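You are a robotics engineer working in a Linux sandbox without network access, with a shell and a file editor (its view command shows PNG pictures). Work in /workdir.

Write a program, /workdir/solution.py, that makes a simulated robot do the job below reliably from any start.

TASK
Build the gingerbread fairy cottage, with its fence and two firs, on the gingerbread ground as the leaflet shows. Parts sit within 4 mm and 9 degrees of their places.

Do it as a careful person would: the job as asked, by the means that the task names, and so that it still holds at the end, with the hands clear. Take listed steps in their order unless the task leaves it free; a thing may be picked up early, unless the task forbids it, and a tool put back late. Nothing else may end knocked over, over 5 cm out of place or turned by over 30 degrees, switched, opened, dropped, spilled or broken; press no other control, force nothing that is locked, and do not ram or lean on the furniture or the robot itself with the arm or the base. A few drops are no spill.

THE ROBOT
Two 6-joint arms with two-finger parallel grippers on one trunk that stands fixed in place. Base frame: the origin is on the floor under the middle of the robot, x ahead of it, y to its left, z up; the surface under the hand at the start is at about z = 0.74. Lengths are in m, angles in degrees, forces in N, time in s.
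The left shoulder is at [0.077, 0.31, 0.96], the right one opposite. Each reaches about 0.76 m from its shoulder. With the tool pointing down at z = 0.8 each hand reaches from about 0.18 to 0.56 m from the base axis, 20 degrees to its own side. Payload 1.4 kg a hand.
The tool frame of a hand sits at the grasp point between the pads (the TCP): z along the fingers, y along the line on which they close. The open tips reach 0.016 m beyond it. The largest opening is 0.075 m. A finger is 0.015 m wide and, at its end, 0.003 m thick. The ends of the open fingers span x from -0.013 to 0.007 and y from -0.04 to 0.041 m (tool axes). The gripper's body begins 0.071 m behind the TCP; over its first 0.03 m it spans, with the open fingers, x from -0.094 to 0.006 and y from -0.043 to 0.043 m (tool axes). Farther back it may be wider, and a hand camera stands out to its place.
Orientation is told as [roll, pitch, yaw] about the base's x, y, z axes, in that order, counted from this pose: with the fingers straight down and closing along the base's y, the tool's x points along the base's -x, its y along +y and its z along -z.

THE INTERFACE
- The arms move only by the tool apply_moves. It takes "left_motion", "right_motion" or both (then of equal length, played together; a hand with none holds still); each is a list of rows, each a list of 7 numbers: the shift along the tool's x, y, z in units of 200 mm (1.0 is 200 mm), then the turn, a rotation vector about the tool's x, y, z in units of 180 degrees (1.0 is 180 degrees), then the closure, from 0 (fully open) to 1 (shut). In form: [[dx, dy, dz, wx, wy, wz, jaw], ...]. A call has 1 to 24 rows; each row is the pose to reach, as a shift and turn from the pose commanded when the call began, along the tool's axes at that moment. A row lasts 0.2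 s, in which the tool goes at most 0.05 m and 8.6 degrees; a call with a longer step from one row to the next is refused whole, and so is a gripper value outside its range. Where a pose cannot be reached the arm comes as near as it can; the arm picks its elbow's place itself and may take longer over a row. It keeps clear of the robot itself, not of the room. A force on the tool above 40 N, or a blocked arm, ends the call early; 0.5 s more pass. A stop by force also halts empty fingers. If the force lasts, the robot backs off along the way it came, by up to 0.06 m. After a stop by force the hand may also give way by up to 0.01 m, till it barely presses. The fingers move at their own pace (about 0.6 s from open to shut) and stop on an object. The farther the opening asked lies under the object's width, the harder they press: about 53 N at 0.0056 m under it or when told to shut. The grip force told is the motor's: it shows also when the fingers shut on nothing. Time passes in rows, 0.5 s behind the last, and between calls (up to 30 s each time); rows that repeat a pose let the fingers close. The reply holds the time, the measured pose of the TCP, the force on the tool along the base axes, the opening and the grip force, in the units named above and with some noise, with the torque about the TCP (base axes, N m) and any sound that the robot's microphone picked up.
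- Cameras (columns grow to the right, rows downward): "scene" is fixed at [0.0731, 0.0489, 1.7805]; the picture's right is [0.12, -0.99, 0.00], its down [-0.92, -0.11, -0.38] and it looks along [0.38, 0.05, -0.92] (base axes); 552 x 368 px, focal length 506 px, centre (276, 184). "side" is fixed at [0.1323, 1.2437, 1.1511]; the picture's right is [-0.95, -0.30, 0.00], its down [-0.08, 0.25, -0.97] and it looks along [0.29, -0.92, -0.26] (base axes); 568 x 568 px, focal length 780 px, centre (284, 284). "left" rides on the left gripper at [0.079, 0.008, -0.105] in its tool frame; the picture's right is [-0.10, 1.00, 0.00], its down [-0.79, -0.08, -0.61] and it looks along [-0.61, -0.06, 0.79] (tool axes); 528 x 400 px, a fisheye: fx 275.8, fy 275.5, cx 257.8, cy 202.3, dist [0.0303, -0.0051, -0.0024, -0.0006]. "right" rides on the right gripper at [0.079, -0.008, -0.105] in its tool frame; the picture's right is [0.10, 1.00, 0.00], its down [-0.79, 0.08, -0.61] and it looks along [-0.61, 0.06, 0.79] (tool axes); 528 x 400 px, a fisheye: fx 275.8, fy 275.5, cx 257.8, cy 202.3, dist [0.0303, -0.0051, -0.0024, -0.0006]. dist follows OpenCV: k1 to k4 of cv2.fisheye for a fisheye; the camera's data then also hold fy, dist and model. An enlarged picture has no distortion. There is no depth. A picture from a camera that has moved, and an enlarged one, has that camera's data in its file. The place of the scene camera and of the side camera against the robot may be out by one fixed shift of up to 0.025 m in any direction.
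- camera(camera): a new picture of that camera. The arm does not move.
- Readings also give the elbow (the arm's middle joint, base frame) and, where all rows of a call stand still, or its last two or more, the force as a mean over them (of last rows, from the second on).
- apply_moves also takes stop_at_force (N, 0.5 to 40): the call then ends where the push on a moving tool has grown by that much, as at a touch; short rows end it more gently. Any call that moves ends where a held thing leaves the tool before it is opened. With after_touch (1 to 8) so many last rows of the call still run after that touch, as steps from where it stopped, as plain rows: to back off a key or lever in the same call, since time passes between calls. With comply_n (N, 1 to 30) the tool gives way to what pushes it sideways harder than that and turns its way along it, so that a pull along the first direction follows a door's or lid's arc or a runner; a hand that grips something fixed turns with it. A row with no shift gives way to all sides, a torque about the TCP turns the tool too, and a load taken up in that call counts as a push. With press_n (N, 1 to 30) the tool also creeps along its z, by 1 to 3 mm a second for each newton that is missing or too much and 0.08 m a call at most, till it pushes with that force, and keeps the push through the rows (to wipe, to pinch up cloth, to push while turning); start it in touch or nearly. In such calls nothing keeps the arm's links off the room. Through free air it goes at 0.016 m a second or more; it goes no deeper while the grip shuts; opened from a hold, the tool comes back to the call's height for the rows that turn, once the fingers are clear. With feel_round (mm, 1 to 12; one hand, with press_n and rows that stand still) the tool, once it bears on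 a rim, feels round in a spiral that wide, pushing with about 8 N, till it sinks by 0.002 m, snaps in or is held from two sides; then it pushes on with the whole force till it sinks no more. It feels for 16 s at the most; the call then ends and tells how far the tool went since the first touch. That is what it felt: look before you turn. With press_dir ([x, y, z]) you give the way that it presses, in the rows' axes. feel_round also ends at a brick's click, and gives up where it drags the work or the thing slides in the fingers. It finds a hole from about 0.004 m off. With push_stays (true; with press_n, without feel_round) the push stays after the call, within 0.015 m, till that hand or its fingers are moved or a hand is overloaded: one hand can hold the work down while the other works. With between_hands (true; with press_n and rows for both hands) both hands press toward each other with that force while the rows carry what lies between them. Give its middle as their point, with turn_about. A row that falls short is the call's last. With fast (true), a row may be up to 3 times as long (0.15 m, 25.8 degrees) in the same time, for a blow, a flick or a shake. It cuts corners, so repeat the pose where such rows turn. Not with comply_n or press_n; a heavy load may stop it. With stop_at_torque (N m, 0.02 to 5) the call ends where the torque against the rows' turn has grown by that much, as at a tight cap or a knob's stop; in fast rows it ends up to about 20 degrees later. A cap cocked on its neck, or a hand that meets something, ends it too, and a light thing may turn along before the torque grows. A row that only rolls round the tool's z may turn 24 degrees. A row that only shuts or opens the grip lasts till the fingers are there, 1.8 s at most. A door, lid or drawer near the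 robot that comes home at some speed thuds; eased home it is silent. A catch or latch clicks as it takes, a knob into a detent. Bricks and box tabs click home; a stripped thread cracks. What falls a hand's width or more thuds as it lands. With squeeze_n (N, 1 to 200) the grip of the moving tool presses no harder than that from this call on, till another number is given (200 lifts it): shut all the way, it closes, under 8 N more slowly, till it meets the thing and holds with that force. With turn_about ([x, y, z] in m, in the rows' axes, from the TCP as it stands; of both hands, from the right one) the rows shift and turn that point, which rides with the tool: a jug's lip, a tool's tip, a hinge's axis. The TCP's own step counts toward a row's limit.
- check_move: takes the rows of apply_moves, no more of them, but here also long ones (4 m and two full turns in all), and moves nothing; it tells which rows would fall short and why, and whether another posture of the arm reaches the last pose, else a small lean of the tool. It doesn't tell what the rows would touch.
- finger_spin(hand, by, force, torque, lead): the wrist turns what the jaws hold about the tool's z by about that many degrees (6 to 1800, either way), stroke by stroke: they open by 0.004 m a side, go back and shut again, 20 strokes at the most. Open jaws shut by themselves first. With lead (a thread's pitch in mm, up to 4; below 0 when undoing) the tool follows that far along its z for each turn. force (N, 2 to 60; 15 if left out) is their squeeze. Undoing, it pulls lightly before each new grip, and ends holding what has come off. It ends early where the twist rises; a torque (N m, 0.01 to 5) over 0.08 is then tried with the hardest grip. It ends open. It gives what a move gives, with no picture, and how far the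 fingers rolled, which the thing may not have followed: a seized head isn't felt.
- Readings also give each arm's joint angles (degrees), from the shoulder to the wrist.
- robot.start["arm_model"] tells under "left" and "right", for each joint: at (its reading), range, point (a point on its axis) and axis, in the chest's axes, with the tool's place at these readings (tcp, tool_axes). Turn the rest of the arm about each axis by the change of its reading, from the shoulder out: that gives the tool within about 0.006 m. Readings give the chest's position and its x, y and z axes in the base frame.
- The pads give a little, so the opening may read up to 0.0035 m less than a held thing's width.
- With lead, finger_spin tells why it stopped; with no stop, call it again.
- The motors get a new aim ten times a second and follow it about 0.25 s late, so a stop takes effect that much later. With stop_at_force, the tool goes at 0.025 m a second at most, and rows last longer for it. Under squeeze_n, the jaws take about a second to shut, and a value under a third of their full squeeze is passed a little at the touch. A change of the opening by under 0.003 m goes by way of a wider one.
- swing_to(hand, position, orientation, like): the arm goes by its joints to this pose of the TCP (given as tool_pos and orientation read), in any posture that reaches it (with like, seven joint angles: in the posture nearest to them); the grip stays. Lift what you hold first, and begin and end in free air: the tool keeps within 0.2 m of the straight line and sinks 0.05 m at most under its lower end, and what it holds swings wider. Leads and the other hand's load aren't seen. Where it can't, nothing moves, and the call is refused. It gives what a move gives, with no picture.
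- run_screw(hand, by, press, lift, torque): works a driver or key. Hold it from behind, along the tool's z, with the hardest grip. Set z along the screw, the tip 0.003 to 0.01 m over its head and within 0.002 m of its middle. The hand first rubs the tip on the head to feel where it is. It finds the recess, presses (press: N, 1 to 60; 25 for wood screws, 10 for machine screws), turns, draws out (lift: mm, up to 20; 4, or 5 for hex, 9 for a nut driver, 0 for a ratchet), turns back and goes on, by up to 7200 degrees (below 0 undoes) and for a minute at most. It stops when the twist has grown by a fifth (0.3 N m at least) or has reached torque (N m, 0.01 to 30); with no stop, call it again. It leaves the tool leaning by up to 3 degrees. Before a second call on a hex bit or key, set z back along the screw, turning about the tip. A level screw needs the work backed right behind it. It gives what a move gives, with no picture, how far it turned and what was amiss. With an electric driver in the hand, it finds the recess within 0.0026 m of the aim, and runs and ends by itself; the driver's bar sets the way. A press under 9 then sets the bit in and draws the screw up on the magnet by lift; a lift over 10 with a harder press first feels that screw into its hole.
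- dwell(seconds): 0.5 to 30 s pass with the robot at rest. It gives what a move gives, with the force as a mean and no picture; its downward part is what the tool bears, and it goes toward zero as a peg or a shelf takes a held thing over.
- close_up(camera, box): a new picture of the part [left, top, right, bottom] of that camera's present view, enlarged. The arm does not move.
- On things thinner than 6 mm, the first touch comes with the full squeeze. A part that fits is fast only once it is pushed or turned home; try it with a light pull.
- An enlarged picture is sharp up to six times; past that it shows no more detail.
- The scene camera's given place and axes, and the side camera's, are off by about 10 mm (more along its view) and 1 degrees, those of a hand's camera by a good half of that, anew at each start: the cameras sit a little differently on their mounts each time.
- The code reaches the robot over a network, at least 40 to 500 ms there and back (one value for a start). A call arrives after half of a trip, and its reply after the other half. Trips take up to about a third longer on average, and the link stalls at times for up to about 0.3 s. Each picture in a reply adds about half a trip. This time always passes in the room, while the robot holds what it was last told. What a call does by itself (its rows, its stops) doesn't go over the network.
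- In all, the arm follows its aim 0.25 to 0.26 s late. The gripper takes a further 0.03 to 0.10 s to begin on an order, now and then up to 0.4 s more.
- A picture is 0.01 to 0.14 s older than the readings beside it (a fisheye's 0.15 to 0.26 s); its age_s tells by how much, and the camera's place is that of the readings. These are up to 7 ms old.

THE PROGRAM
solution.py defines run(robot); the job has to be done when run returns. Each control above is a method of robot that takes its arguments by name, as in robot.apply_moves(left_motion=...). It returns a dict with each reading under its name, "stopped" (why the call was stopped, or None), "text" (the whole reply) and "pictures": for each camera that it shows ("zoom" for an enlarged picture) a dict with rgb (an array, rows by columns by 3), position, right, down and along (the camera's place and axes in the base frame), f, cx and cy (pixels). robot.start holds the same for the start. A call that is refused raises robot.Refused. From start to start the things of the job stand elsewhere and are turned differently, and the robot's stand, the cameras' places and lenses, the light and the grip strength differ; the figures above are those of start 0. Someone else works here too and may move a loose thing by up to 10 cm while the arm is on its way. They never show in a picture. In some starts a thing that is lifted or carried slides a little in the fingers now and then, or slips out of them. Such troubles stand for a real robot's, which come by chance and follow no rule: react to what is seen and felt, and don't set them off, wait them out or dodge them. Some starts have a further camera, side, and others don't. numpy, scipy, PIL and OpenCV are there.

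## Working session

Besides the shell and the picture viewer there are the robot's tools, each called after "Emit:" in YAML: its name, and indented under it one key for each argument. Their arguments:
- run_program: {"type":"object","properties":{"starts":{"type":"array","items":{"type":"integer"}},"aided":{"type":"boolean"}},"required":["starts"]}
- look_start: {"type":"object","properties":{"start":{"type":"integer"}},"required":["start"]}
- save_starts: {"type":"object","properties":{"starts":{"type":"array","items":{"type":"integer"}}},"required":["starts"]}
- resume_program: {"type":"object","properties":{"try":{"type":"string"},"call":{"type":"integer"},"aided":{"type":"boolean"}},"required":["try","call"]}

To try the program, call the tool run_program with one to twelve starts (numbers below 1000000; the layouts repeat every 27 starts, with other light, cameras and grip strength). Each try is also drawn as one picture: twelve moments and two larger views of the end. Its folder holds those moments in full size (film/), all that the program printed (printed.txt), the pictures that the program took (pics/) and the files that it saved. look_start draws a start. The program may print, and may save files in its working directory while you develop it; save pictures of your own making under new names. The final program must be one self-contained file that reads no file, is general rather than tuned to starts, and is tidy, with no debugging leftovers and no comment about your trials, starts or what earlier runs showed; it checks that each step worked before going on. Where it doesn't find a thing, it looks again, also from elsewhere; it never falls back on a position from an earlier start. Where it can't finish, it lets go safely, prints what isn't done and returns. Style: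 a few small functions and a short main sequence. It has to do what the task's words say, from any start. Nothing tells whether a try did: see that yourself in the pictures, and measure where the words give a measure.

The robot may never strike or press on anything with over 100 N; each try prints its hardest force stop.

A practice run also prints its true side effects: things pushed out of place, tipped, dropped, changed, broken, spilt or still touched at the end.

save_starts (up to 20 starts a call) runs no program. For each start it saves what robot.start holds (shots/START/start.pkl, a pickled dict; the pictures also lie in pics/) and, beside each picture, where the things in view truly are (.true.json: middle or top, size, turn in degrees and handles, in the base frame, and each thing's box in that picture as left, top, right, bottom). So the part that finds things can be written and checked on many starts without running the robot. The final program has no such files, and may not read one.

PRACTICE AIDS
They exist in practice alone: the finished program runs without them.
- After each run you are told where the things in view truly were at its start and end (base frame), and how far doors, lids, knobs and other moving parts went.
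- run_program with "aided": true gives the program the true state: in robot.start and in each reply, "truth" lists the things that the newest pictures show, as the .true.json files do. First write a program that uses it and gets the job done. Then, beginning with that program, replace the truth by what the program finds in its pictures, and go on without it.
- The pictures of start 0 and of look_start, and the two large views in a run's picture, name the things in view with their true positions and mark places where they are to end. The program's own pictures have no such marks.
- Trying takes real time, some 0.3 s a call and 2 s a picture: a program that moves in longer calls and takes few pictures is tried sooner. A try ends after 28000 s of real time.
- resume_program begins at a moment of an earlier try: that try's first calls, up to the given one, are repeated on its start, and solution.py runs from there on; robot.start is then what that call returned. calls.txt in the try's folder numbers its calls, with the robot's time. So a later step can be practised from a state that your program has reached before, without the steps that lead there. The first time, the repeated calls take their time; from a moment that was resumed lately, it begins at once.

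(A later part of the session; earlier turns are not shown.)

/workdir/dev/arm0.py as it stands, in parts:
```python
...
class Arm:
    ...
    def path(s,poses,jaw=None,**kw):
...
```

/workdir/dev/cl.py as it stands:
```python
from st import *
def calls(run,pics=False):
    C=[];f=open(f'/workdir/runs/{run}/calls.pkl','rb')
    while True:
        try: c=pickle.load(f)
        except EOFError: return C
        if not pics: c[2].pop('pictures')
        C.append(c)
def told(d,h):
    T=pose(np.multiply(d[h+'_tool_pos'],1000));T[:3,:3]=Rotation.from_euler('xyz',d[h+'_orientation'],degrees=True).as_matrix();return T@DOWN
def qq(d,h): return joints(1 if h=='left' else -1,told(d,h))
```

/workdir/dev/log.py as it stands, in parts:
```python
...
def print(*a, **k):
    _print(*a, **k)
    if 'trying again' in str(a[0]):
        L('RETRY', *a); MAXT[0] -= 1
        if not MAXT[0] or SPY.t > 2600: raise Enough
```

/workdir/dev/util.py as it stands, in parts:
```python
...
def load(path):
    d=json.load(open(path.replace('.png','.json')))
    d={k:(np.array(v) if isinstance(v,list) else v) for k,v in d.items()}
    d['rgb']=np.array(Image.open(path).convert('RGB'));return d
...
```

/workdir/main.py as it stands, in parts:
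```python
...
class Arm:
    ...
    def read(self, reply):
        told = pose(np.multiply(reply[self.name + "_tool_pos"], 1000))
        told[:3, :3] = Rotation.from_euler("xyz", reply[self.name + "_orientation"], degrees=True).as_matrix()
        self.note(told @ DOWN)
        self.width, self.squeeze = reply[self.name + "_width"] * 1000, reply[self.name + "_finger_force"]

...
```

```bash
cd /workdir; cat runs/050_start87/printed.txt; ./lg 050_start87 "built roof" 190 | tail -62; cat src/25_parts.py
```

```text
the ridge roll slipped out of the left hand; trying again
end t=1684 calls=822 cpu=180 built=13 
 748 1544 push_home True [-1.4 -0.7 -1.6 0.2 -0.2 -0.1] F [-0.4, 0.3, 2.2]
 750 1544 measure True [749, 750] pointed fir half [0.28 0.46] moved [0.2 1 1.2 0.2 0 0.2] ground [0.56 0.64] moved [-0.2 -0.7 -0.6 -0.1 -0.1 0.]
 750 1544 seated pointed fir half True [-0.5 0.7 -0.4 0.4 -0.3 0.1]
 750 1544 seated pointed fir half True [-0.5 0.7 -0.4 0.4 -0.3 0.1]
 754 1552 let_go right 44
 756 1552 measure True [755, 756] pointed fir half [0.29 0.43] moved [1.9 -0.5 -0.8 -0.2 0.2 -0.2] ground [0.57 0.67] moved [-0.2 0.4 0.2 0 0 -0.]
 756 1552 seated pointed fir half True [1.1 0 -1 0.2 0 -0.1]
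 756 1552 TRUE 
 756 1552 STATE built pointed fir half
 760 1560 measure True [760, 758] forked fir half [0.66 0.48] moved [1.4 -0.5 0.5 0 -0.3 -0.] ground [0.59 0.79] moved [1 0.5 0.2 0 0 0.]
 760 1560 seated forked fir half True [-0.2 -0.2 1.1 -0.3 0.1 -0.1]
 760 1560 seated forked fir half True [-0.2 -0.2 1.1 -0.3 0.1 -0.1]
 760 1560 seated forked fir half True [-0.2 -0.2 1.1 -0.3 0.1 -0.1]
 760 1560 STATE checked forked fir half
 762 1564 measure True [762] pointed fir half [0.73] moved [0 2.2 -2.4 0.5 0 0.1]
 762 1564 plan pointed fir half right w38 tips [0 51.5 -4.8] z [0 -0.89 -0.45] cost 1.3;
 765 1570 measure True [762, 765] pointed fir half [0.75 0.77] moved [0.2 -0.8 2.2 -0.3 0 -0.4]
 768 1576 stroke passed 0.4 sq 49.6/0 tool [-0.6 -2.5 0.8 0.2 -0.6 -0.4] F [0.5, -0.5, 0.4]
 769 1579 stroke passed 1.2 sq 49.6/0 tool [1 -1.5 0.8 0.2 0.3 0.2] F [-0.4, 0.5, 0.7]
 770 1583 clasp 38 -> 37.9 5.9
 775 1591 measure True [774, 775] pointed fir half [0.45 0.71] moved [0 2.8 -0.3 2.4 0.2 0.1] ground [0.74 0.61] moved [-0.9 0.3 -0.6 0 0 -0.]
 777 1596 stroke passed 5.2 sq 37.9/6 load [3.8 -5.2 0.4 0 0.2 0.6] F [1.4, -0.3, -0.1]
 778 1600 stroke passed 3.8 sq 37.9/5 load [1.5 -3.8 -0.4 0.3 0.2 0.] F [0.5, -0.7, 1.3]
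 779 1603 stroke passed 4.4 sq 37.9/6 load [-0.4 -4.4 0.9 -0.1 -0.2 0.1] F [0.6, -0.1, 0.1]
 780 1605 start_in True [-0.5 67.1 0.7 0 -0.2 -0.] F [0.3, 0.1, 0.5]
 786 1619 push_home True [-1.7 0.1 -2.6 0.6 -0.1 -0.2] F [0.0, -0.9, 2.5]
 788 1619 measure False [787, 788] pointed fir half [0 0.52] moved [0 0 0 0 0 0.] ground [0.69 0.58] moved [0 0 0 0 0 0.]
 790 1625 measure False [790, 787, 788] pointed fir half [0.03 0.04 0.07] moved [0 0 0 0 0 0.] ground [0.39 0.67 0.55] moved [0 0 0 0 0 0.]
 792 1628 measure False [792, 790, 787, 788] pointed fir half [0.08 0.05 0.09 0.12] moved [0 0 0 0 0 0.] ground [0.45 0.38 0.68 0.54] moved [0 0 0 0 0 0.]
 792 1628 seated pointed fir half True [-1.2 0 -2 0.6 -0.1 -0.2]
 796 1635 let_go right 45
 798 1635 measure False [797, 798] pointed fir half [0.2 0.55] moved [0 0 0 0 0 0.] ground [0.45 0.64] moved [0 0 0 0 0 0.]
 800 1638 measure True [800, 797, 798] pointed fir half [0.16 0.22 0.54] moved [0.9 0.3 1.1 -0.6 0.1 0.2] ground [0.69 0.45 0.64] moved [0.6 -1.2 0.2 0.1 0 0.1]
 800 1638 seated pointed fir half True [0.9 0.1 -1.5 0 0 -0.1]
 800 1638 TRUE 
 800 1638 STATE built pointed fir half
 804 1647 measure True [804, 802] fence [0.81 0.79] moved [-1.2 2.1 2.9 -0.3 -0.1 -0.1] ground [0.75 0.72] moved [-1.3 -3.1 1.9 -0.1 0 0.]
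 804 1647 seated fence True [-1 0.8 -0.3 0 -0.1 0.1]
 804 1647 seated fence True [-1 0.8 -0.3 0 -0.1 0.1]
 804 1647 seated fence True [-1 0.8 -0.3 0 -0.1 0.1]
 804 1647 STATE checked fence
 808 1654 measure True [808, 806] door [0.84 0.8] moved [1.7 0.4 1.4 0 -1.8 0.] ground [0.62 0.69] moved [1 1.6 0.5 0 -0.1 -0.1]
 808 1654 seated door True [0.5 0.7 -0.1 0.5 -1.5 0.3]
 808 1654 seated door True [0.5 0.7 -0.1 0.5 -1.5 0.3]
 808 1654 seated door True [0.5 0.7 -0.1 0.5 -1.5 0.3]
 808 1654 STATE checked door
 812 1662 measure True [812, 810] ridge roll [0.74 0.3] moved [2.1 -0.9 -3.6 0.5 0.2 0.] ground [0.76 0.71] moved [0.7 0.7 -1.8 0 0 -0.]
 812 1662 seated ridge roll True [0.8 2.3 0.7 -0.2 -0.3 0.]
 812 1662 seated ridge roll True [0.8 2.3 0.7 -0.2 -0.3 0.]
 812 1662 seated ridge roll True [0.8 2.3 0.7 -0.2 -0.3 0.]
 812 1662 STATE checked ridge roll
 816 1670 measure True [816, 814] pointed fir half [0.37 0.46] moved [1 0.6 0.7 0.3 0.2 0.1] ground [0.65 0.8] moved [-0.1 0.5 -0.1 0 -0.1 0.2]
 816 1670 seated pointed fir half True [1.2 0.5 -0.2 0.6 0 0.]
 816 1670 seated pointed fir half True [1.2 0.5 -0.2 0.6 0 0.]
 816 1670 seated pointed fir half True [1.2 0.5 -0.2 0.6 0 0.]
 816 1670 STATE checked pointed fir half
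 820 1676 measure True [820, 818] pointed fir half [0.48 0.42] moved [0.6 -0.7 0.7 0.3 -0.1 -0.6] ground [0.59 0.74] moved [0.4 1 -0.3 -0.1 0 -0.2]
 820 1676 seated pointed fir half True [0.8 -0.1 -1.5 0.3 0.1 -0.5]
 820 1676 seated pointed fir half True [0.8 -0.1 -1.5 0.3 0.1 -0.5]
 820 1676 seated pointed fir half True [0.8 -0.1 -1.5 0.3 0.1 -0.5]
 820 1676 STATE checked pointed fir half
 822 1684 end
BEAD = 0.5  # height of an icing line's middle over its face
GABLE = mirrored((58, 0), (58, 29.5), (72, 47.6), (78, 64.4), (72.8, 69.5), (66.4, 63.1), (46.9, 82.6), (46.9, 40.6),
                 (37.6, 40.6), (37.6, 84), (35, 94.5), (0, 129.6))
GABLE_ICING = [[(-32.5, 90), (0, 122.5), (32.5, 90)], scallops(-30, 30, 84, 4, 5)]
HORNS = [(-62.5, 59, 31), (62.5, 59, 31)]  # from a gable's slot to the tip of its hook
DOORWAY_GABLE = Shape("doorway gable", [Prism("ginger", GABLE, [[(15.2, 14.3), (-15.2, 14.3), *arc(0, 46.6, 15.2, 180, 0, 6)]])],
                      GABLE_ICING + [[(18, 11.7), (-18, 11.7), *arc(0, 47, 18, 180, 0, 6), (18, 11.7)]],
                      spans=[(0, 7, 90, 14), (26.2, 50, 0, 23), (-26.2, 50, 0, 23)], necks=HORNS)
WINDOW_GABLE = Shape("window gable", [Prism("ginger", GABLE, [arc(0, 52, 12.7, 360, 30, 11)])],
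                     GABLE_ICING + [arc(0, 52, 15, 0, 360, 12)], spans=[(0, 21, 90, 42), (24.6, 52, 0, 26), (-24.6, 52, 0, 26)], necks=HORNS)
WALL = Shape("wall", [Prism("ginger", mirrored((34, 0), (35.7, 1.7), (35.7, 30.8), (44.7, 30.8), (44.7, 1.7), (46.4, 0), (58, 0), (58, 60)))],
             [frame(0, 33.2, 14, 12.2), [(0, 21), (0, 45.4)], [(-14, 33.2), (14, 33.2)], scallops(-32, 32, 56.7, 4, 5.2)],
             spans=[(x, 30, 90, 60) for x in (-20, 0, 20)])
DOOR = Shape("door", [Prism("red", [(-15, 0), (15, 0), *arc(0, 42.6, 15, 0, 180, 6)])],
             [[(-10.2, 16.5), (10.2, 16.5), *arc(0, 42.9, 10.2, 0, 180, 6), (-10.2, 16.5)]],
             spans=[(0, 14, 0, 30), (0, 34, 0, 30)], necks=[(0, 29, 30)], step=1.5)
FENCE = Shape("fence", [Prism("ginger", mirrored((45, 0), (45, 39), (36, 50), (27, 39), (18, 50), (9, 39), (0, 50)))],
              [[(x, 15), (x, 41)] for x in range(-36, 37, 18)] + [[(-42, 31.7), (42, 31.7)]],
              spans=[(x, 25, 90, 50) for x in (-18, 0, 18)])
FORK = Shape("forked fir half", [Prism("fir", mirrored((24, 0), (24, 12), *tiers(12), (10.7, 84), (6.6, 84), (4.6, 82), (4.6, 47.4)))],
             snow(12), spans=[(0, 43, 0, 56), (0, 69, 0, 38), (0, 4, 0, 48)], necks=[(0, 61, 38)])
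POINT = Shape("pointed fir half", [Prism("fir", mirrored((4.6, 37.2), (4.6, 2), (6.6, 0), *tiers(0), (0, 92)))],
              snow(0) + [scallops(-11, 11, 68.8, 2, 5.2)], spans=[(0, 31, 0, 56), (0, 57, 0, 38)], necks=[(0, 49, 38)])
ROOF = Shape("roof", [Prism("cocoa", frame(0, 0, 46, 60)[:4]), Prism("red", arc(0, 0, 8.8, 0, 345, 23), low=3.5, high=18)],
             lattice(), step=4, faces=(1,))
ROLL = Shape("ridge roll", [Prism("wafer", arc(0, 0, 6.5, 0, 345, 23), low=-60, high=60)], covers=[])
RINGS = [(-55, 65, 61, 6), (-55, -15, 61, 6), (-76, -41, 6, 18), (0, -80, 48, 6), (95, 52, 27, 6), (98, -45, 27, 6)]
GROUND = Shape("ground", [Prism("lawn", [corner for k, (x, y) in enumerate(frame(0, 0, 140, 90)[:4])
                                         for corner in arc(x, y, 10, 90 * k - 90, 90 * k, 2)], low=-15.5, high=0)],
               [frame(*ring) for ring in RINGS], step=4, faces=(1,),
               covers=[lifted(frame(0, 0, 166, 116) + frame(0, 0, 146, 96), -19)])

# The leaflet: each part, its place on the ground, and how far above that place it first meets something.
UPRIGHT, CROSSWISE = spin(X, 90), spin(Z, 90) @ spin(X, 90)
LEAFLET = [
    [(DOORWAY_GABLE, shift(-55, -15, -12) @ UPRIGHT, 12), (WINDOW_GABLE, shift(-55, 65, -12) @ UPRIGHT, 12)],
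    [(WALL, shift(x, 25, 0) @ CROSSWISE, 80) for x in (-96.2, -13.8)],
    [(FENCE, shift(0, -80, -12) @ UPRIGHT, 12), (DOOR, shift(-76, -41, -12) @ CROSSWISE, 12)],
    [(ROOF, shift(-55 + 36 * side, 25, 86.8) @ spin(Y, 45 * side), 10) for side in (-1, 1)],
    [(ROLL, shift(-55, 25, 125) @ UPRIGHT, 12)],
    [(FORK, shift(x, y, -12) @ UPRIGHT, 12) for x, y, _, _ in RINGS[4:]],
    [(POINT, shift(x, y, 0) @ CROSSWISE, 72) for x, y, _, _ in RINGS[4:]]]
```

```bash
cd /workdir; ./lg 050_start87 "plan ridge" 170 | sed -n '1,/built ridge/p'; ls runs/050_start87 | grep -v state; cat dev/sc.py
```

```text
 445 926 plan ridge roll left w13 tips [0 -1 -0.6] z [0 -0.87 -0.5] cost 3.1;
 448 935 measure True [445, 448] ridge roll [0.81 0.84] moved [-4.3 1.4 -1.1 -0.1 0.1 -0.]
 451 941 stroke passed 0.4 sq 24.9/0 tool [0 -0.4 0.4 0.1 -0.1 -0.1] F [-1.3, 2.4, 0.4]
 452 945 clasp 12 -> 11.7 1.2
 457 953 measure True [456, 457] ridge roll [0.55 0.68] moved [-0.1 2.8 1.2 0.1 -0.2 0.1] ground [0.71 0.56] moved [-1.3 1.3 -1.6 0 0.1 -0.2]
 461 962 stroke TROUBLE the ridge roll slipped out of the left hand
 461 962 lay_on TROUBLE the ridge roll slipped out of the left hand
 461 962 carry_in TROUBLE the ridge roll slipped out of the left hand
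 461 962 RETRY the ridge roll slipped out of the left hand; trying again
 463 965 measure True [463] ground [0.54] moved [-0.5 0.2 0.2 -0.1 0 -0.2]
 467 972 measure False [467, 465] ridge roll [0 0.01] moved [0 0 0 0 0 -0.] ground [0.77 0.66] moved [0 0 0 0 0 0.]
 469 977 measure False [469, 467, 465] ridge roll [0 0 0.02] moved [0 0 0 0 0 -0.] ground [0.59 0.77 0.66] moved [0 0 0 0 0 0.]
 471 982 measure False [471, 469, 467, 465] ridge roll [0.03 0 0 0.05] moved [0 0 0 0 0 -0.] ground [0.61 0.59 0.77 0.66] moved [0 0 0 0 0 0.]
 482 1005 pose ridge roll [482] [429.9 -151.4 801.2] 0.82 0.34
 484 1009 identify ridge roll False left 1
 490 1019 pose ridge roll [490] [302.9 472.5 815.8] 1.34 0.73
 492 1022 identify ridge roll False left 1
 492 1022 pose ridge roll [490] [297 478.7 816.2] 1.29 0.36
 496 1030 identify ridge roll False left 1
 508 1052 identify ridge roll False left 1
 514 1066 identify ridge roll False left 1
 520 1077 pose ridge roll [520] [724.7 -95.1 789.5] 0.94 0.29
 522 1080 identify ridge roll False left 1
 526 1088 pose ridge roll [526] [442.3 255.9 807.4] 1.29 0.28
 528 1092 identify ridge roll False left 1
 528 1092 pose ridge roll [526] [442.1 257.9 794.2] 1.32 0.46
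 534 1103 identify ridge roll False left 1
 534 1103 pose ridge roll [526] [451.8 259 803.2] 1.29 0.40
 540 1113 identify ridge roll False left 1
 544 1121 pose ridge roll [544] [293.8 432.9 810.4] 1.32 0.72
 550 1130 identify ridge roll False left 1
 550 1130 pose ridge roll [544] [298.9 438.6 814.2] 1.46 0.70
 556 1141 identify ridge roll False left 1
 559 1150 vantage TROUBLE the left arm was stopped: stopped in row 18 (left hand): the held thing left the tool; the commanded pose is now the measured one
 559 1150 identify TROUBLE the left arm was stopped: stopped in row 18 (left hand): the held thing left the tool; the commanded pose is now the measured one
 563 1159 pose ridge roll [563] [480.3 -0.2 771.2] 0.95 0.55
 565 1163 identify ridge roll False left 1
 567 1166 pose ridge roll [567] [500.4 -68.9 788.] 0.96 0.74
 569 1170 identify ridge roll False left 1
 569 1170 pose ridge roll [567] [498.2 -61 794.1] 0.91 0.56
 571 1172 identify ridge roll False left 1
 573 1175 identify ridge roll False left 1
 580 1190 pose ridge roll [577, 580] [466.5 -134.5 753.3] 0.82 0.40
 583 1198 pose ridge roll [580, 583] [465.4 -133.8 753.1] 0.92 0.27
 583 1198 identify ridge roll False left 1
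 585 1202 identify ridge roll False left 1
 585 1202 pose ridge roll [575] [488.4 -81 786.9] 1.10 0.42
 590 1213 pose ridge roll [587, 590] [465.9 -132.4 753.7] 0.90 0.39
 593 1220 identify ridge roll False left 1
 595 1225 pose ridge roll [595] [269.3 425.5 809.6] 2.00 0.32
 597 1230 pose ridge roll [595, 597] [278.5 427.8 754.6] 1.67 0.64
 597 1230 identify ridge roll True left 0
 599 1235 measure True [599] ridge roll [0.64] moved [-0.4 1.5 3.5 0.6 -0.1 -0.]
 599 1235 plan ridge roll left w13 tips [0 -4 -0.] z [0 -1 -0.] cost 3.5;
 602 1243 measure True [599, 602] ridge roll [0.78 0.81] moved [-0.9 -3.7 2.1 0.1 -0.2 -0.]
 605 1249 stroke passed 1.1 sq 24.4/0 tool [0.4 -0.4 1.1 -0.1 0.2 -0.1] F [0.4, -0.2, 3.1]
 606 1253 clasp 12 -> 10.5 4.7
 611 1262 measure True [610, 611] ridge roll [0.65 0.62] moved [-0.3 0.3 -0.5 0.5 0 2.8] ground [0.56 0.77] moved [2 -1.4 0.1 0.1 0 0.1]
 613 1267 stroke passed 0.5 sq 10.5/5 load [-1.1 -0.5 0 -0.2 0.2 -0.1] F [1.0, -0.6, 2.1]
 613 1267 lay_on True [-1.1 2.5 0 -0.2 0.2 -0.1] F [1.0, -0.6, 2.1]
 615 1267 measure True [614, 615] ridge roll [0.54 0.61] moved [0.2 -2.6 -0.5 3.4 -0.2 1.1] ground [0.58 0.81] moved [-0.3 0.5 -0.4 0 0 -0.1]
 615 1267 seated ridge roll True [0.1 0.1 0.4 3.2 0 0.]
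 615 1267 seated ridge roll True [0.1 0.1 0.4 3.2 0 0.]
 619 1274 let_go left 50
 621 1274 measure True [620, 621] ridge roll [0.36 0.77] moved [0 2.1 3.2 -3.8 -0.5 -1.] ground [0.53 0.78] moved [0.5 -0.1 0.5 0.1 0 -0.]
 621 1274 seated ridge roll True [-0.6 1.5 3.5 -0.7 -0.5 0.]
 621 1274 TRUE 
 621 1274 STATE built ridge roll
calls.pkl
calls.txt
film
film.png
log.txt
meas.pkl
pics
printed.txt
solution.py
"sc.py run from to [hand]: the calls"
from cl import *
run=sys.argv[1];C=calls(run)
for k in range(int(sys.argv[2]),int(sys.argv[3])+1):
    n,kw,d=C[k]
    if n=='close_up': continue
    h=sys.argv[4] if len(sys.argv)>4 else next((a[:-7] for a in kw if 'motion' in a),kw.get('hand','left'));r=kw.get(h+'_motion')
    print(k,n[:5],h[0],f"{len(r)}r to{75*(1-r[-1][6]):.1f}" if r else '',kw.get('squeeze_n',''),d['t'],np.array(d[h+'_tool_pos'])*1e3,round(d[h+'_width']*1e3,1),d[h+'_finger_force'],d[h+'_contact_force'],str(d['stopped'] or '')[:60],d.get('heard',''))
```

```bash
cd /workdir/dev; python3 sc.py 050_start87 451 470 left; python3 sc.py 050_start87 553 562 left;  python3 sc.py 050_start87 604 612 left; cd ..; for r in runs/050_*; do echo $r; grep -A7 "clasp 12" $r/log.txt | grep -E "clasp|stroke" | cut -c1-60; done
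```

```text
451 apply l 12r to25.0  941.0 [ 369.8 -177.8  762.1] 24.9 0.1 [-1.3, 2.4, 0.4]  
452 apply l 10r to9.5 2 944.6 [ 370.9 -178.6  761.1] 11.7 1.2 [-1.4, 2.4, 0.2]  
453 apply l 5r to9.5  946.4 [ 370.4 -175.9  787.7] 11.7 0.9 [1.5, -0.1, -1.7]  
454 apply l 11r to9.5  949.4 [408.7 113.4 922.3] 11.7 1.6 [3.9, -1.9, -0.3]  
455 apply l   953.0 [408.2 113.  922. ] 11.7 2.0 [0.4, -0.9, -0.5]  
458 apply l 2r to9.5  955.1 [409.5 111.6 910.9] 11.7 1.7 [0.5, 0.6, 0.9]  
459 apply l 12r to9.5  958.8 [412.5 109.6 899.1] 10.0 0.1 [4.0, -0.6, 0.0] stopped in row 12 (left hand): the held thing left the tool; 
460 dwell l   961.6 [412.4 109.7 898.7] 10.0 0.4 [0.6, 1.0, 0.1]  
461 swing l   962.5 [412.5 110.1 898.8] 10.0 0.8 [1.0, -0.1, -1.0]  
462 apply l 10r to9.5  965.4 [395.3 375.7 960.5] 10.1 1.2 [0.3, -1.0, 0.3]  
464 apply l 4r to9.5  968.0 [424.  334.3 994.9] 10.1 0.7 [-1.6, -0.4, -0.1]  
466 apply l 11r to9.5  971.7 [ 385.7  131.6 1071.1] 10.1 1.3 [0.2, -0.3, 0.7]  
468 apply l 16r to9.5  976.6 [340.3 318.1 910.4] 10.1 0.7 [-1.5, -2.9, -0.7]  
470 apply l 19r to9.5  982.2 [ 411.9  229.3 1048.1] 10.1 0.6 [-0.8, 0.8, 0.4]  
553 apply l 13r to9.5  1137.7 [302.6 320.2 909.9] 10.0 0.6 [-0.7, 0.0, -0.1]  
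555 apply l 11r to9.5  1141.3 [251.4 375.6 911.9] 10.0 0.6 [-0.2, -0.6, -0.2]  
557 apply l 18r to9.5  1146.4 [278.1 431.8 904.7] 9.9 0.1 [-0.8, -0.2, 0.2] stopped in row 18 (left hand): the held thing left the tool; 
558 dwell l   1149.2 [278.  431.8 904.8] 9.9 0.1 [0.7, 0.2, -0.5]  
559 swing l   1150.2 [278.1 431.7 904.7] 9.9 0.0 [-0.5, 0.0, -0.2]  
560 apply l   1155.8 [278.  431.8 904.8] 9.9 0.0 [0.6, 0.6, -0.9]  
562 apply l   1158.8 [278.1 431.7 904.8] 9.9 0.0 [-0.3, 1.0, -0.1]  
604 apply l 3r to25.0  1246.1 [271.  425.3 779.2] 24.4 0.0 [-0.3, -0.6, 1.3]  
605 apply l 12r to25.0  1249.3 [269.2 423.9 764.3] 24.4 0.1 [0.4, -0.2, 3.1]  
606 apply l 10r to9.5 2 1252.9 [269.2 424.2 764.3] 10.5 4.7 [-0.6, 0.6, 1.9]  
607 apply l 5r to9.5  1254.7 [267.4 423.2 796.3] 10.5 4.5 [1.0, 0.6, -2.3]  
608 apply l 11r to9.5  1257.8 [413.6 104.4 926.3] 10.5 3.9 [-1.4, 1.4, -0.8]  
609 apply l   1261.9 [413.9 104.5 926.4] 10.5 3.9 [-2.0, 1.2, -0.2]  
612 apply l 2r to9.5  1264.2 [409.8 107.1 913.3] 10.5 4.3 [6.7, -4.1, 0.2]  
runs/050_start110
 518    992 cpu 144   clasp 12 -> 10.8 4.4
 525   1005 cpu 145   stroke passed 0.6 sq 10.7/4 load [-9.9
 526   1008 cpu 145   stroke passed -1.3 sq 10.8/4 load [-1.
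runs/050_start21
 394    713 cpu  70   clasp 12 -> 11.7 1.7
 401    726 cpu  71   stroke passed -0.2 sq 11.7/2 load [ 1.
runs/050_start22
 391    724 cpu  81   clasp 12 -> 10.9 3.5
 398    737 cpu  81   stroke passed -0.4 sq 10.9/4 load [-0.
runs/050_start23
  99    235 cpu  51   clasp 12 -> 10.6 4.2
 114    266 cpu  53   stroke passed 2.4 sq 75.1/0 tool [ 0. 
 438    882 cpu  98   clasp 12 -> 10.8 3.7
 445    896 cpu  99   stroke passed 1.0 sq 10.9/4 load [-0. 
runs/050_start24
 265    531 cpu  84   clasp 12 -> 10.1 6.1
 279    560 cpu  87   stroke passed -10.7 sq 74.7/0 tool [ -
 280    563 cpu  87   stroke passed -2.6 sq 74.8/0 tool [ 1.
 281    566 cpu  87   stroke passed -4.9 sq 74.7/0 tool [-0.
 282    569 cpu  87   stroke passed -1.9 sq 74.8/0 tool [ 1.
 502    968 cpu 124   clasp 12 -> 10.0 5.4
 509    981 cpu 124   stroke passed -0.0 sq 10.0/6 load [ 0.
 510    984 cpu 124   stroke passed 0.3 sq 10.0/4 load [ 0.4
runs/050_start68
 417    880 cpu  74   clasp 12 -> 10.0 6.2
 424    895 cpu  75   stroke passed 1.1 sq 10.0/7 load [ 0.1
runs/050_start73
 586   1152 cpu 230   clasp 12 -> 10.6 3.9
 593   1164 cpu 231   stroke passed 0.6 sq 10.6/4 load [ 5.9
 594   1167 cpu 231   stroke passed -1.1 sq 10.6/4 load [ 1.
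 595   1170 cpu 231   stroke passed 0.2 sq 10.6/5 load [-1.2
 596   1173 cpu 231   stroke passed -0.3 sq 10.6/4 load [ 0.
runs/050_start87
 452    945 cpu 123   clasp 12 -> 11.7 1.2
 461    962 cpu 123 stroke TROUBLE the ridge roll slipped ou
 606   1253 cpu 145   clasp 12 -> 10.5 4.7
 613   1267 cpu 146   stroke passed 0.5 sq 10.5/5 load [-1.1
```

```bash
cd /workdir/dev; cat cl.py; cat > t110.py <<'E'
import glob,pickle,os,re
for r in sorted(glob.glob('/workdir/runs/0[345]*')):
    if not os.path.exists(r+'/calls.pkl') or not os.path.exists(r+'/log.txt'): continue
    t=open(r+'/log.txt').read()
    if 'left the tool' not in t and 'slipped' not in t: continue
    f=open(r+'/calls.pkl','rb');C=[]
    while True:
        try: n,kw,d=pickle.load(f)
        except Exception: break
        d.pop('pictures',None);C.append((len(C),n,kw,d))
    C=[c for c in C if 'left_width' in c[3]]
    for i,(k,n,kw,d) in enumerate(C):
        s=str(d.get('stopped'))
        if 'left the tool' in s:
            h='left' if '(left hand)' in s else 'right'
            m=kw.get(h+'_motion');aim=75*(1-m[-1][6]) if m else 0
            print(r[14:],k,h[0],f'aim{aim:.1f}',kw.get('squeeze_n',''),' '.join(('*' if j==i else '')+f"{C[j][3][h+'_width']*1e3:.1f}/{C[j][3][h+'_finger_force']}" for j in range(i-1,min(i+7,len(C)))), [C[j][3].get('heard') for j in range(i,min(i+3,len(C))) if C[j][3].get('heard')])
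E
timeout 280 python3 t110.py
```

```text
from st import *
def calls(run,pics=False):
    C=[];f=open(f'/workdir/runs/{run}/calls.pkl','rb')
    while True:
        try: c=pickle.load(f)
        except EOFError: return C
        if not pics: c[2].pop('pictures')
        C.append(c)
def told(d,h):
    T=pose(np.multiply(d[h+'_tool_pos'],1000));T[:3,:3]=Rotation.from_euler('xyz',d[h+'_orientation'],degrees=True).as_matrix();return T@DOWN
def qq(d,h): return joints(1 if h=='left' else -1,told(d,h))
037_start14 121 l aim28.0  30.2/6.9 *32.0/0.0 32.0/0.1 28.9/0.0 30.9/0.1 27.9/0.0 27.9/0.0 27.9/0.1 []
037_start15 449 r aim0.0  59.1/9.1 *56.7/0.0 56.7/0.1 56.7/0.1 56.7/0.0 56.7/0.2 56.7/0.2 56.7/0.0 []
037_start16 126 l aim28.0  30.1/7.3 *28.6/0.1 28.6/0.0 28.6/0.1 28.6/0.1 28.6/0.1 28.6/0.0 28.6/0.1 []
037_start19 214 l aim28.0  28.8/0.2 *32.1/2.1 27.7/0.1 27.7/0.1 27.7/0.1 27.7/0.1 27.7/0.0 27.7/0.2 []
041_start41 264 r aim4.0 7 18.4/0.0 *9.9/0.0 4.5/0.1 4.5/0.1 4.5/0.0 12.5/0.1 3.7/9.8 3.7/9.7 []
041_start41 465 r aim0.0  4.3/7.1 *4.2/5.5 4.2/5.8 4.2/5.5 4.2/6.1 4.2/5.8 4.2/6.0 4.2/5.6 []
041_start42 358 l aim4.0 7 18.7/0.0 *5.1/0.4 4.5/4.9 4.5/4.9 4.5/5.2 4.5/5.5 4.5/5.5 4.5/5.6 []
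041_start42 403 l aim15.0  16.3/0.2 *14.7/0.0 14.7/0.1 14.7/0.1 14.7/0.1 14.7/0.0 29.9/0.1 29.9/0.0 []
041_start42 1074 l aim4.0 7 19.8/0.0 *7.8/0.2 4.3/5.5 4.3/5.8 4.3/5.6 4.3/5.1 4.3/4.8 4.3/4.6 []
041_start42 1164 r aim35.0  37.0/4.5 *43.3/0.3 35.1/1.3 35.1/1.4 34.4/0.0 34.4/0.0 34.4/0.0 34.4/0.1 []
041_start83 180 l aim28.0  29.0/0.1 *29.0/0.0 31.6/0.0 30.2/1.5 31.0/0.1 29.2/0.0 37.3/0.0 37.3/0.1 []
050_start110 161 l aim28.0  30.2/6.0 *32.2/0.0 28.8/0.0 28.8/0.1 28.8/0.1 28.8/0.2 28.8/0.0 28.8/0.0 []
050_start110 402 l aim4.0 7 19.7/0.2 *4.8/1.3 4.3/5.9 4.3/5.9 4.3/6.1 4.3/6.2 4.2/5.8 4.2/6.2 []
050_start21 480 r aim35.0  37.6/7.0 *39.4/0.0 35.9/0.0 35.9/0.0 35.9/0.1 35.9/0.1 35.9/0.1 50.2/0.1 []
050_start87 459 l aim9.5  11.7/1.7 *10.0/0.1 10.0/0.4 10.0/0.8 10.1/1.2 10.1/0.7 10.1/1.3 10.1/0.7 []
050_start87 557 l aim9.5  10.0/0.6 *9.9/0.1 9.9/0.1 9.9/0.0 9.9/0.0 9.9/0.0 9.9/0.1 9.9/0.0 []
```

```bash
cd /workdir; cat runs/050_start73/printed.txt | cut -c1-150; ./lg 050_start73 "STATE surveyed" 170 | awk '$1>=722 && $1<=775'
```

```text
the left arm was stopped: stopped in row 2 (left hand): the arm was blocked (hand on something outside); the commanded pose is now the measured one; t
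the pointed fir half is not to be found; trying again
the pointed fir half is not to be found; trying again
the pointed fir half is not to be found; trying again
the pointed fir half is not to be found; trying again
end t=2621 calls=1478 cpu=370 built=12 
 725 1399 measure True [724, 725] pointed fir half [0.59 0.59] moved [-1.1 4.8 0.9 0.6 -0.8 0.1] ground [0.37 0.6] moved [-2.7 0.5 -0.6 0.1 0 -0.1]
 727 1404 stroke passed 1.2 sq 37.4/8 load [0.2 -1.2 -0.2 0.1 0.2 -0.2] F [0.0, 0.4, 1.4]
 728 1406 start_in True [0.3 66.7 -0.9 0.1 0.3 -0.3] F [0.0, 0.5, 0.6]
 734 1419 push_home True [1.1 -0.3 -0.6 0.1 -0.1 0.1] F [0.5, -0.6, 3.9]
 736 1419 measure True [735, 736] pointed fir half [0.24 0.44] moved [-0.1 1.2 0.9 0.5 0.1 -0.6] ground [0.47 0.56] moved [-0.2 1.2 -1.2 -0.1 0 -0.1]
 736 1419 seated pointed fir half True [0 1.8 0.8 0.5 0.1 -0.4]
 736 1419 seated pointed fir half True [0 1.8 0.8 0.5 0.1 -0.4]
 740 1425 let_go left 44
 742 1425 measure True [741, 742] pointed fir half [0.32 0.41] moved [-0.6 -0.2 0.1 0 -0.1 0.3] ground [0.41 0.61] moved [0.7 -0.6 0.9 0 0 0.]
 742 1425 seated pointed fir half True [-0.1 0.8 0.2 0.5 0 -0.1]
 742 1425 TRUE 
 742 1425 STATE built pointed fir half
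 746 1433 measure True [746, 744] forked fir half [0.56 0.38] moved [2.7 0.1 0 0.6 -0.1 0.] ground [0.75 0.75] moved [0.5 -0.4 0.5 0 0 0.1]
 746 1433 seated forked fir half True [1 0.4 0.1 0.4 -0.1 0.1]
 746 1433 seated forked fir half True [1 0.4 0.1 0.4 -0.1 0.1]
 746 1433 seated forked fir half True [1 0.4 0.1 0.4 -0.1 0.1]
 746 1433 STATE checked forked fir half
 748 1437 measure True [748] pointed fir half [0.69] moved [0.4 4 -1.9 0 0.1 0.]
 748 1437 plan pointed fir half right w38 tips [0 50.1 3.4] z [0 -0.95 0.31] cost 1.8;
 751 1444 measure True [748, 751] pointed fir half [0.75 0.77] moved [2.7 1.6 2 -0.5 0.1 0.]
 754 1450 stroke passed 3.4 sq 50.4/0 tool [0 -2.5 3.6 0.4 0.1 0.2] F [-0.2, -0.4, 0.6]
 755 1453 stroke passed 2.6 sq 50.4/0 tool [-0.3 -0.2 2.9 0.1 -0.2 0.1] F [0.9, 0.1, 0.6]
 756 1456 clasp 38 -> 38.1 5.0
 761 1464 measure True [760, 761] pointed fir half [0.41 0.69] moved [-0.9 1 -0.3 -2.7 -0.1 -0.1] ground [0.32 0.62] moved [-4.4 1.6 -0.3 0 0 -0.3]
 763 1469 stroke passed 5.1 sq 38.1/5 load [-0.2 -5.1 2.9 0.1 -0.2 -0.2] F [0.1, 0.2, 1.0]
 764 1472 stroke passed 4.4 sq 38.1/5 load [-0.7 -4.4 1.6 -0.2 -0.3 -0.1] F [0.4, -1.0, 0.3]
 765 1475 stroke passed 6.1 sq 38.1/5 load [-1.5 -6.1 0.1 0.1 0.2 -0.2] F [0.4, 0.8, -1.0]
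 766 1478 stroke passed 4.1 sq 38.1/5 load [-0.3 -4.1 -0.8 0.2 0.1 0.3] F [0.8, -0.5, 0.2]
 767 1480 start_in True [0.4 65.8 0.3 0.1 0 0.3] F [0.1, 0.4, 0.2]
 772 1491 push_home False [2.3 33.4 3.1 -0.8 0 0.7] F [-0.1, -0.3, 4.4]
 775 1493 measure True [774, 775] pointed fir half [0.41 0.62] moved [0.1 0 0.1 -0.1 -0.1 -0.3] ground [0.38 0.57] moved [0.8 -0.6 0.3 0 0 0.1]
```

```bash
cd /workdir; ./lg 050_start73 "STATE surveyed" 170 | awk '$1>=776 && $1<=900' | cut -c1-165 | head -70
```

```text
 777 1498 stroke passed 6.0 sq 38.1/5 load [0.4 -6 -0.7 0.2 0.1 0.1] F [0.1, 0.4, 0.5]
 778 1500 start_in True [0.1 67 -1.1 0.2 0.2 0.1] F [-2.3, -3.4, 0.0]
 783 1511 push_home False [2.6 32.9 1.9 -0.5 0.1 0.4] F [-1.3, -2.1, 4.0]
 786 1513 measure True [785, 786] pointed fir half [0.4 0.62] moved [0 0.1 -0.1 -0.3 0 -0.] ground [0.38 0.59] moved [0.1 0.2 -0.3 0 0 -0.1]
 788 1518 stroke passed 3.3 sq 38.1/5 load [0.8 -3.3 -0.2 0.2 0 0.3] F [0.5, 1.1, 0.7]
 789 1520 start_in True [0.7 68.4 0 0.2 0 0.2] F [-0.2, -0.8, 1.1]
 794 1531 push_home False [2.2 34.3 2 -0.6 0 0.7] F [0.3, -0.8, 3.5]
 797 1533 measure True [796, 797] pointed fir half [0.4 0.63] moved [0 0.1 0 -0.1 0 -0.1] ground [0.37 0.55] moved [-0.4 0.2 0.2 0 0 0.]
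 799 1538 stroke passed 2.0 sq 38.1/5 load [0.6 -2 -0.5 0.2 0.2 0.1] F [-1.0, -1.1, 0.1]
 800 1540 start_in True [0 67.4 -1.5 0.1 0.1 0.2] F [-0.4, -0.8, 1.2]
 805 1550 push_home False [1.9 33.8 2.8 -0.6 0 0.4] F [0.2, -0.4, 3.9]
 808 1553 measure True [807, 808] pointed fir half [0.39 0.65] moved [0 0 0 -0.1 0 -0.] ground [0.37 0.59] moved [0.4 -0.1 -0.1 0 0 0.]
 810 1558 stroke passed 2.0 sq 38.1/5 load [0 -2 -0.3 0.3 0.1 -0.1] F [-0.9, -1.7, -0.4]
 811 1559 start_in True [0.2 66.5 -0.3 0.3 0 -0.] F [1.5, 0.6, 0.5]
 816 1570 push_home False [1.7 33.6 3.2 -0.7 0 0.6] F [-0.7, -1.0, 3.8]
 819 1572 measure True [818, 819] pointed fir half [0.4 0.63] moved [0 0.1 -0.1 -0.3 0 0.] ground [0.38 0.58] moved [0.1 -0.2 0.1 0 0 0.]
 821 1577 stroke passed 4.0 sq 38.1/6 load [0.3 -4 -0.5 -0.1 -0.2 -0.1] F [1.0, 0.6, 1.0]
 822 1579 start_in True [0.8 67.7 1.7 -0.1 -0.3 -0.] F [0.3, 0.5, 0.3]
 827 1590 push_home False [2.2 33.7 3.9 -0.9 0 0.3] F [0.1, 0.0, 3.5]
 830 1592 measure True [829, 830] pointed fir half [0.39 0.64] moved [0 -0.1 0.2 -0.2 0 0.] ground [0.38 0.59] moved [0.4 -0.5 -0.1 0 0 0.]
 832 1597 stroke passed 2.5 sq 38.1/5 load [0.2 -2.5 0.2 0.3 0 0.2] F [0.3, 0.3, 0.7]
 833 1599 start_in True [1 66.9 -2.6 0.2 0 0.3] F [-1.0, -3.1, 0.2]
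 840 1614 push_home True [-0.5 -0.1 -0.7 0 0 -0.2] F [-1.0, -1.1, 2.1]
 842 1614 measure False [841, 842] pointed fir half [0.15 0.46] moved [0 0 0 0 0 -0.] ground [0.56 0.51] moved [0 0 0 0 0 -0.]
 844 1617 measure False [844, 841, 842] pointed fir half [0.11 0.16 0.45] moved [0 0 0 0 0 -0.] ground [0.49 0.51 0.5] moved [0 0 0 0 0 -0.]
 846 1622 measure True [846, 844, 841, 842] pointed fir half [0.26 0.16 0.11 0.44] moved [0.3 -4.1 4.1 3 -0.3 -0.9] ground [0.58 0.49 0.56 0.5] moved [-2 0.9 -0.8 0.
 846 1622 seated pointed fir half True [0.5 -3.4 1.2 2.7 -0.2 -0.9]
 846 1622 seated pointed fir half True [0.5 -3.4 1.2 2.7 -0.2 -0.9]
 850 1629 let_go right 45
 852 1629 measure False [851, 852] pointed fir half [0.2 0.36] moved [0 0 0 0 0 -0.] ground [0.64 0.53] moved [0 0 0 0 0 -0.]
 854 1632 measure False [854, 851, 852] pointed fir half [0.05 0.04 0.03] moved [0 0 0 0 0 -0.] ground [0.48 0.63 0.51] moved [0 0 0 0 0 -0.]
 856 1635 measure False [856, 854, 851, 852] pointed fir half [0.01 0.01 0.15 0.04] moved [0 0 0 0 0 -0.] ground [0.65 0.45 0.51 0.48] moved [0 0 0 0 0 -0.]
 856 1635 TRUE 
 858 1638 measure True [858] ground [0.63] moved [5.6 -1.5 2.2 -0.2 0.1 0.6]
 862 1644 measure False [862, 860] pointed fir half [0.06 0.01] moved [0 0 0 0 0 -0.] ground [0.55 0.6] moved [0 0 0 0 0 0.]
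 864 1647 measure False [864, 862, 860] pointed fir half [0.01 0.01 0.04] moved [0 0 0 0 0 -0.] ground [0.56 0.58 0.62] moved [0 0 0 0 0 0.]
 866 1652 measure False [866, 864, 862, 860] pointed fir half [0.05 0 0.09 0.26] moved [0 0 0 0 0 -0.] ground [0.27 0.56 0.58 0.62] moved [0 0 0 0 0 0.]
 898 1695 identify pointed fir half False left 1
```

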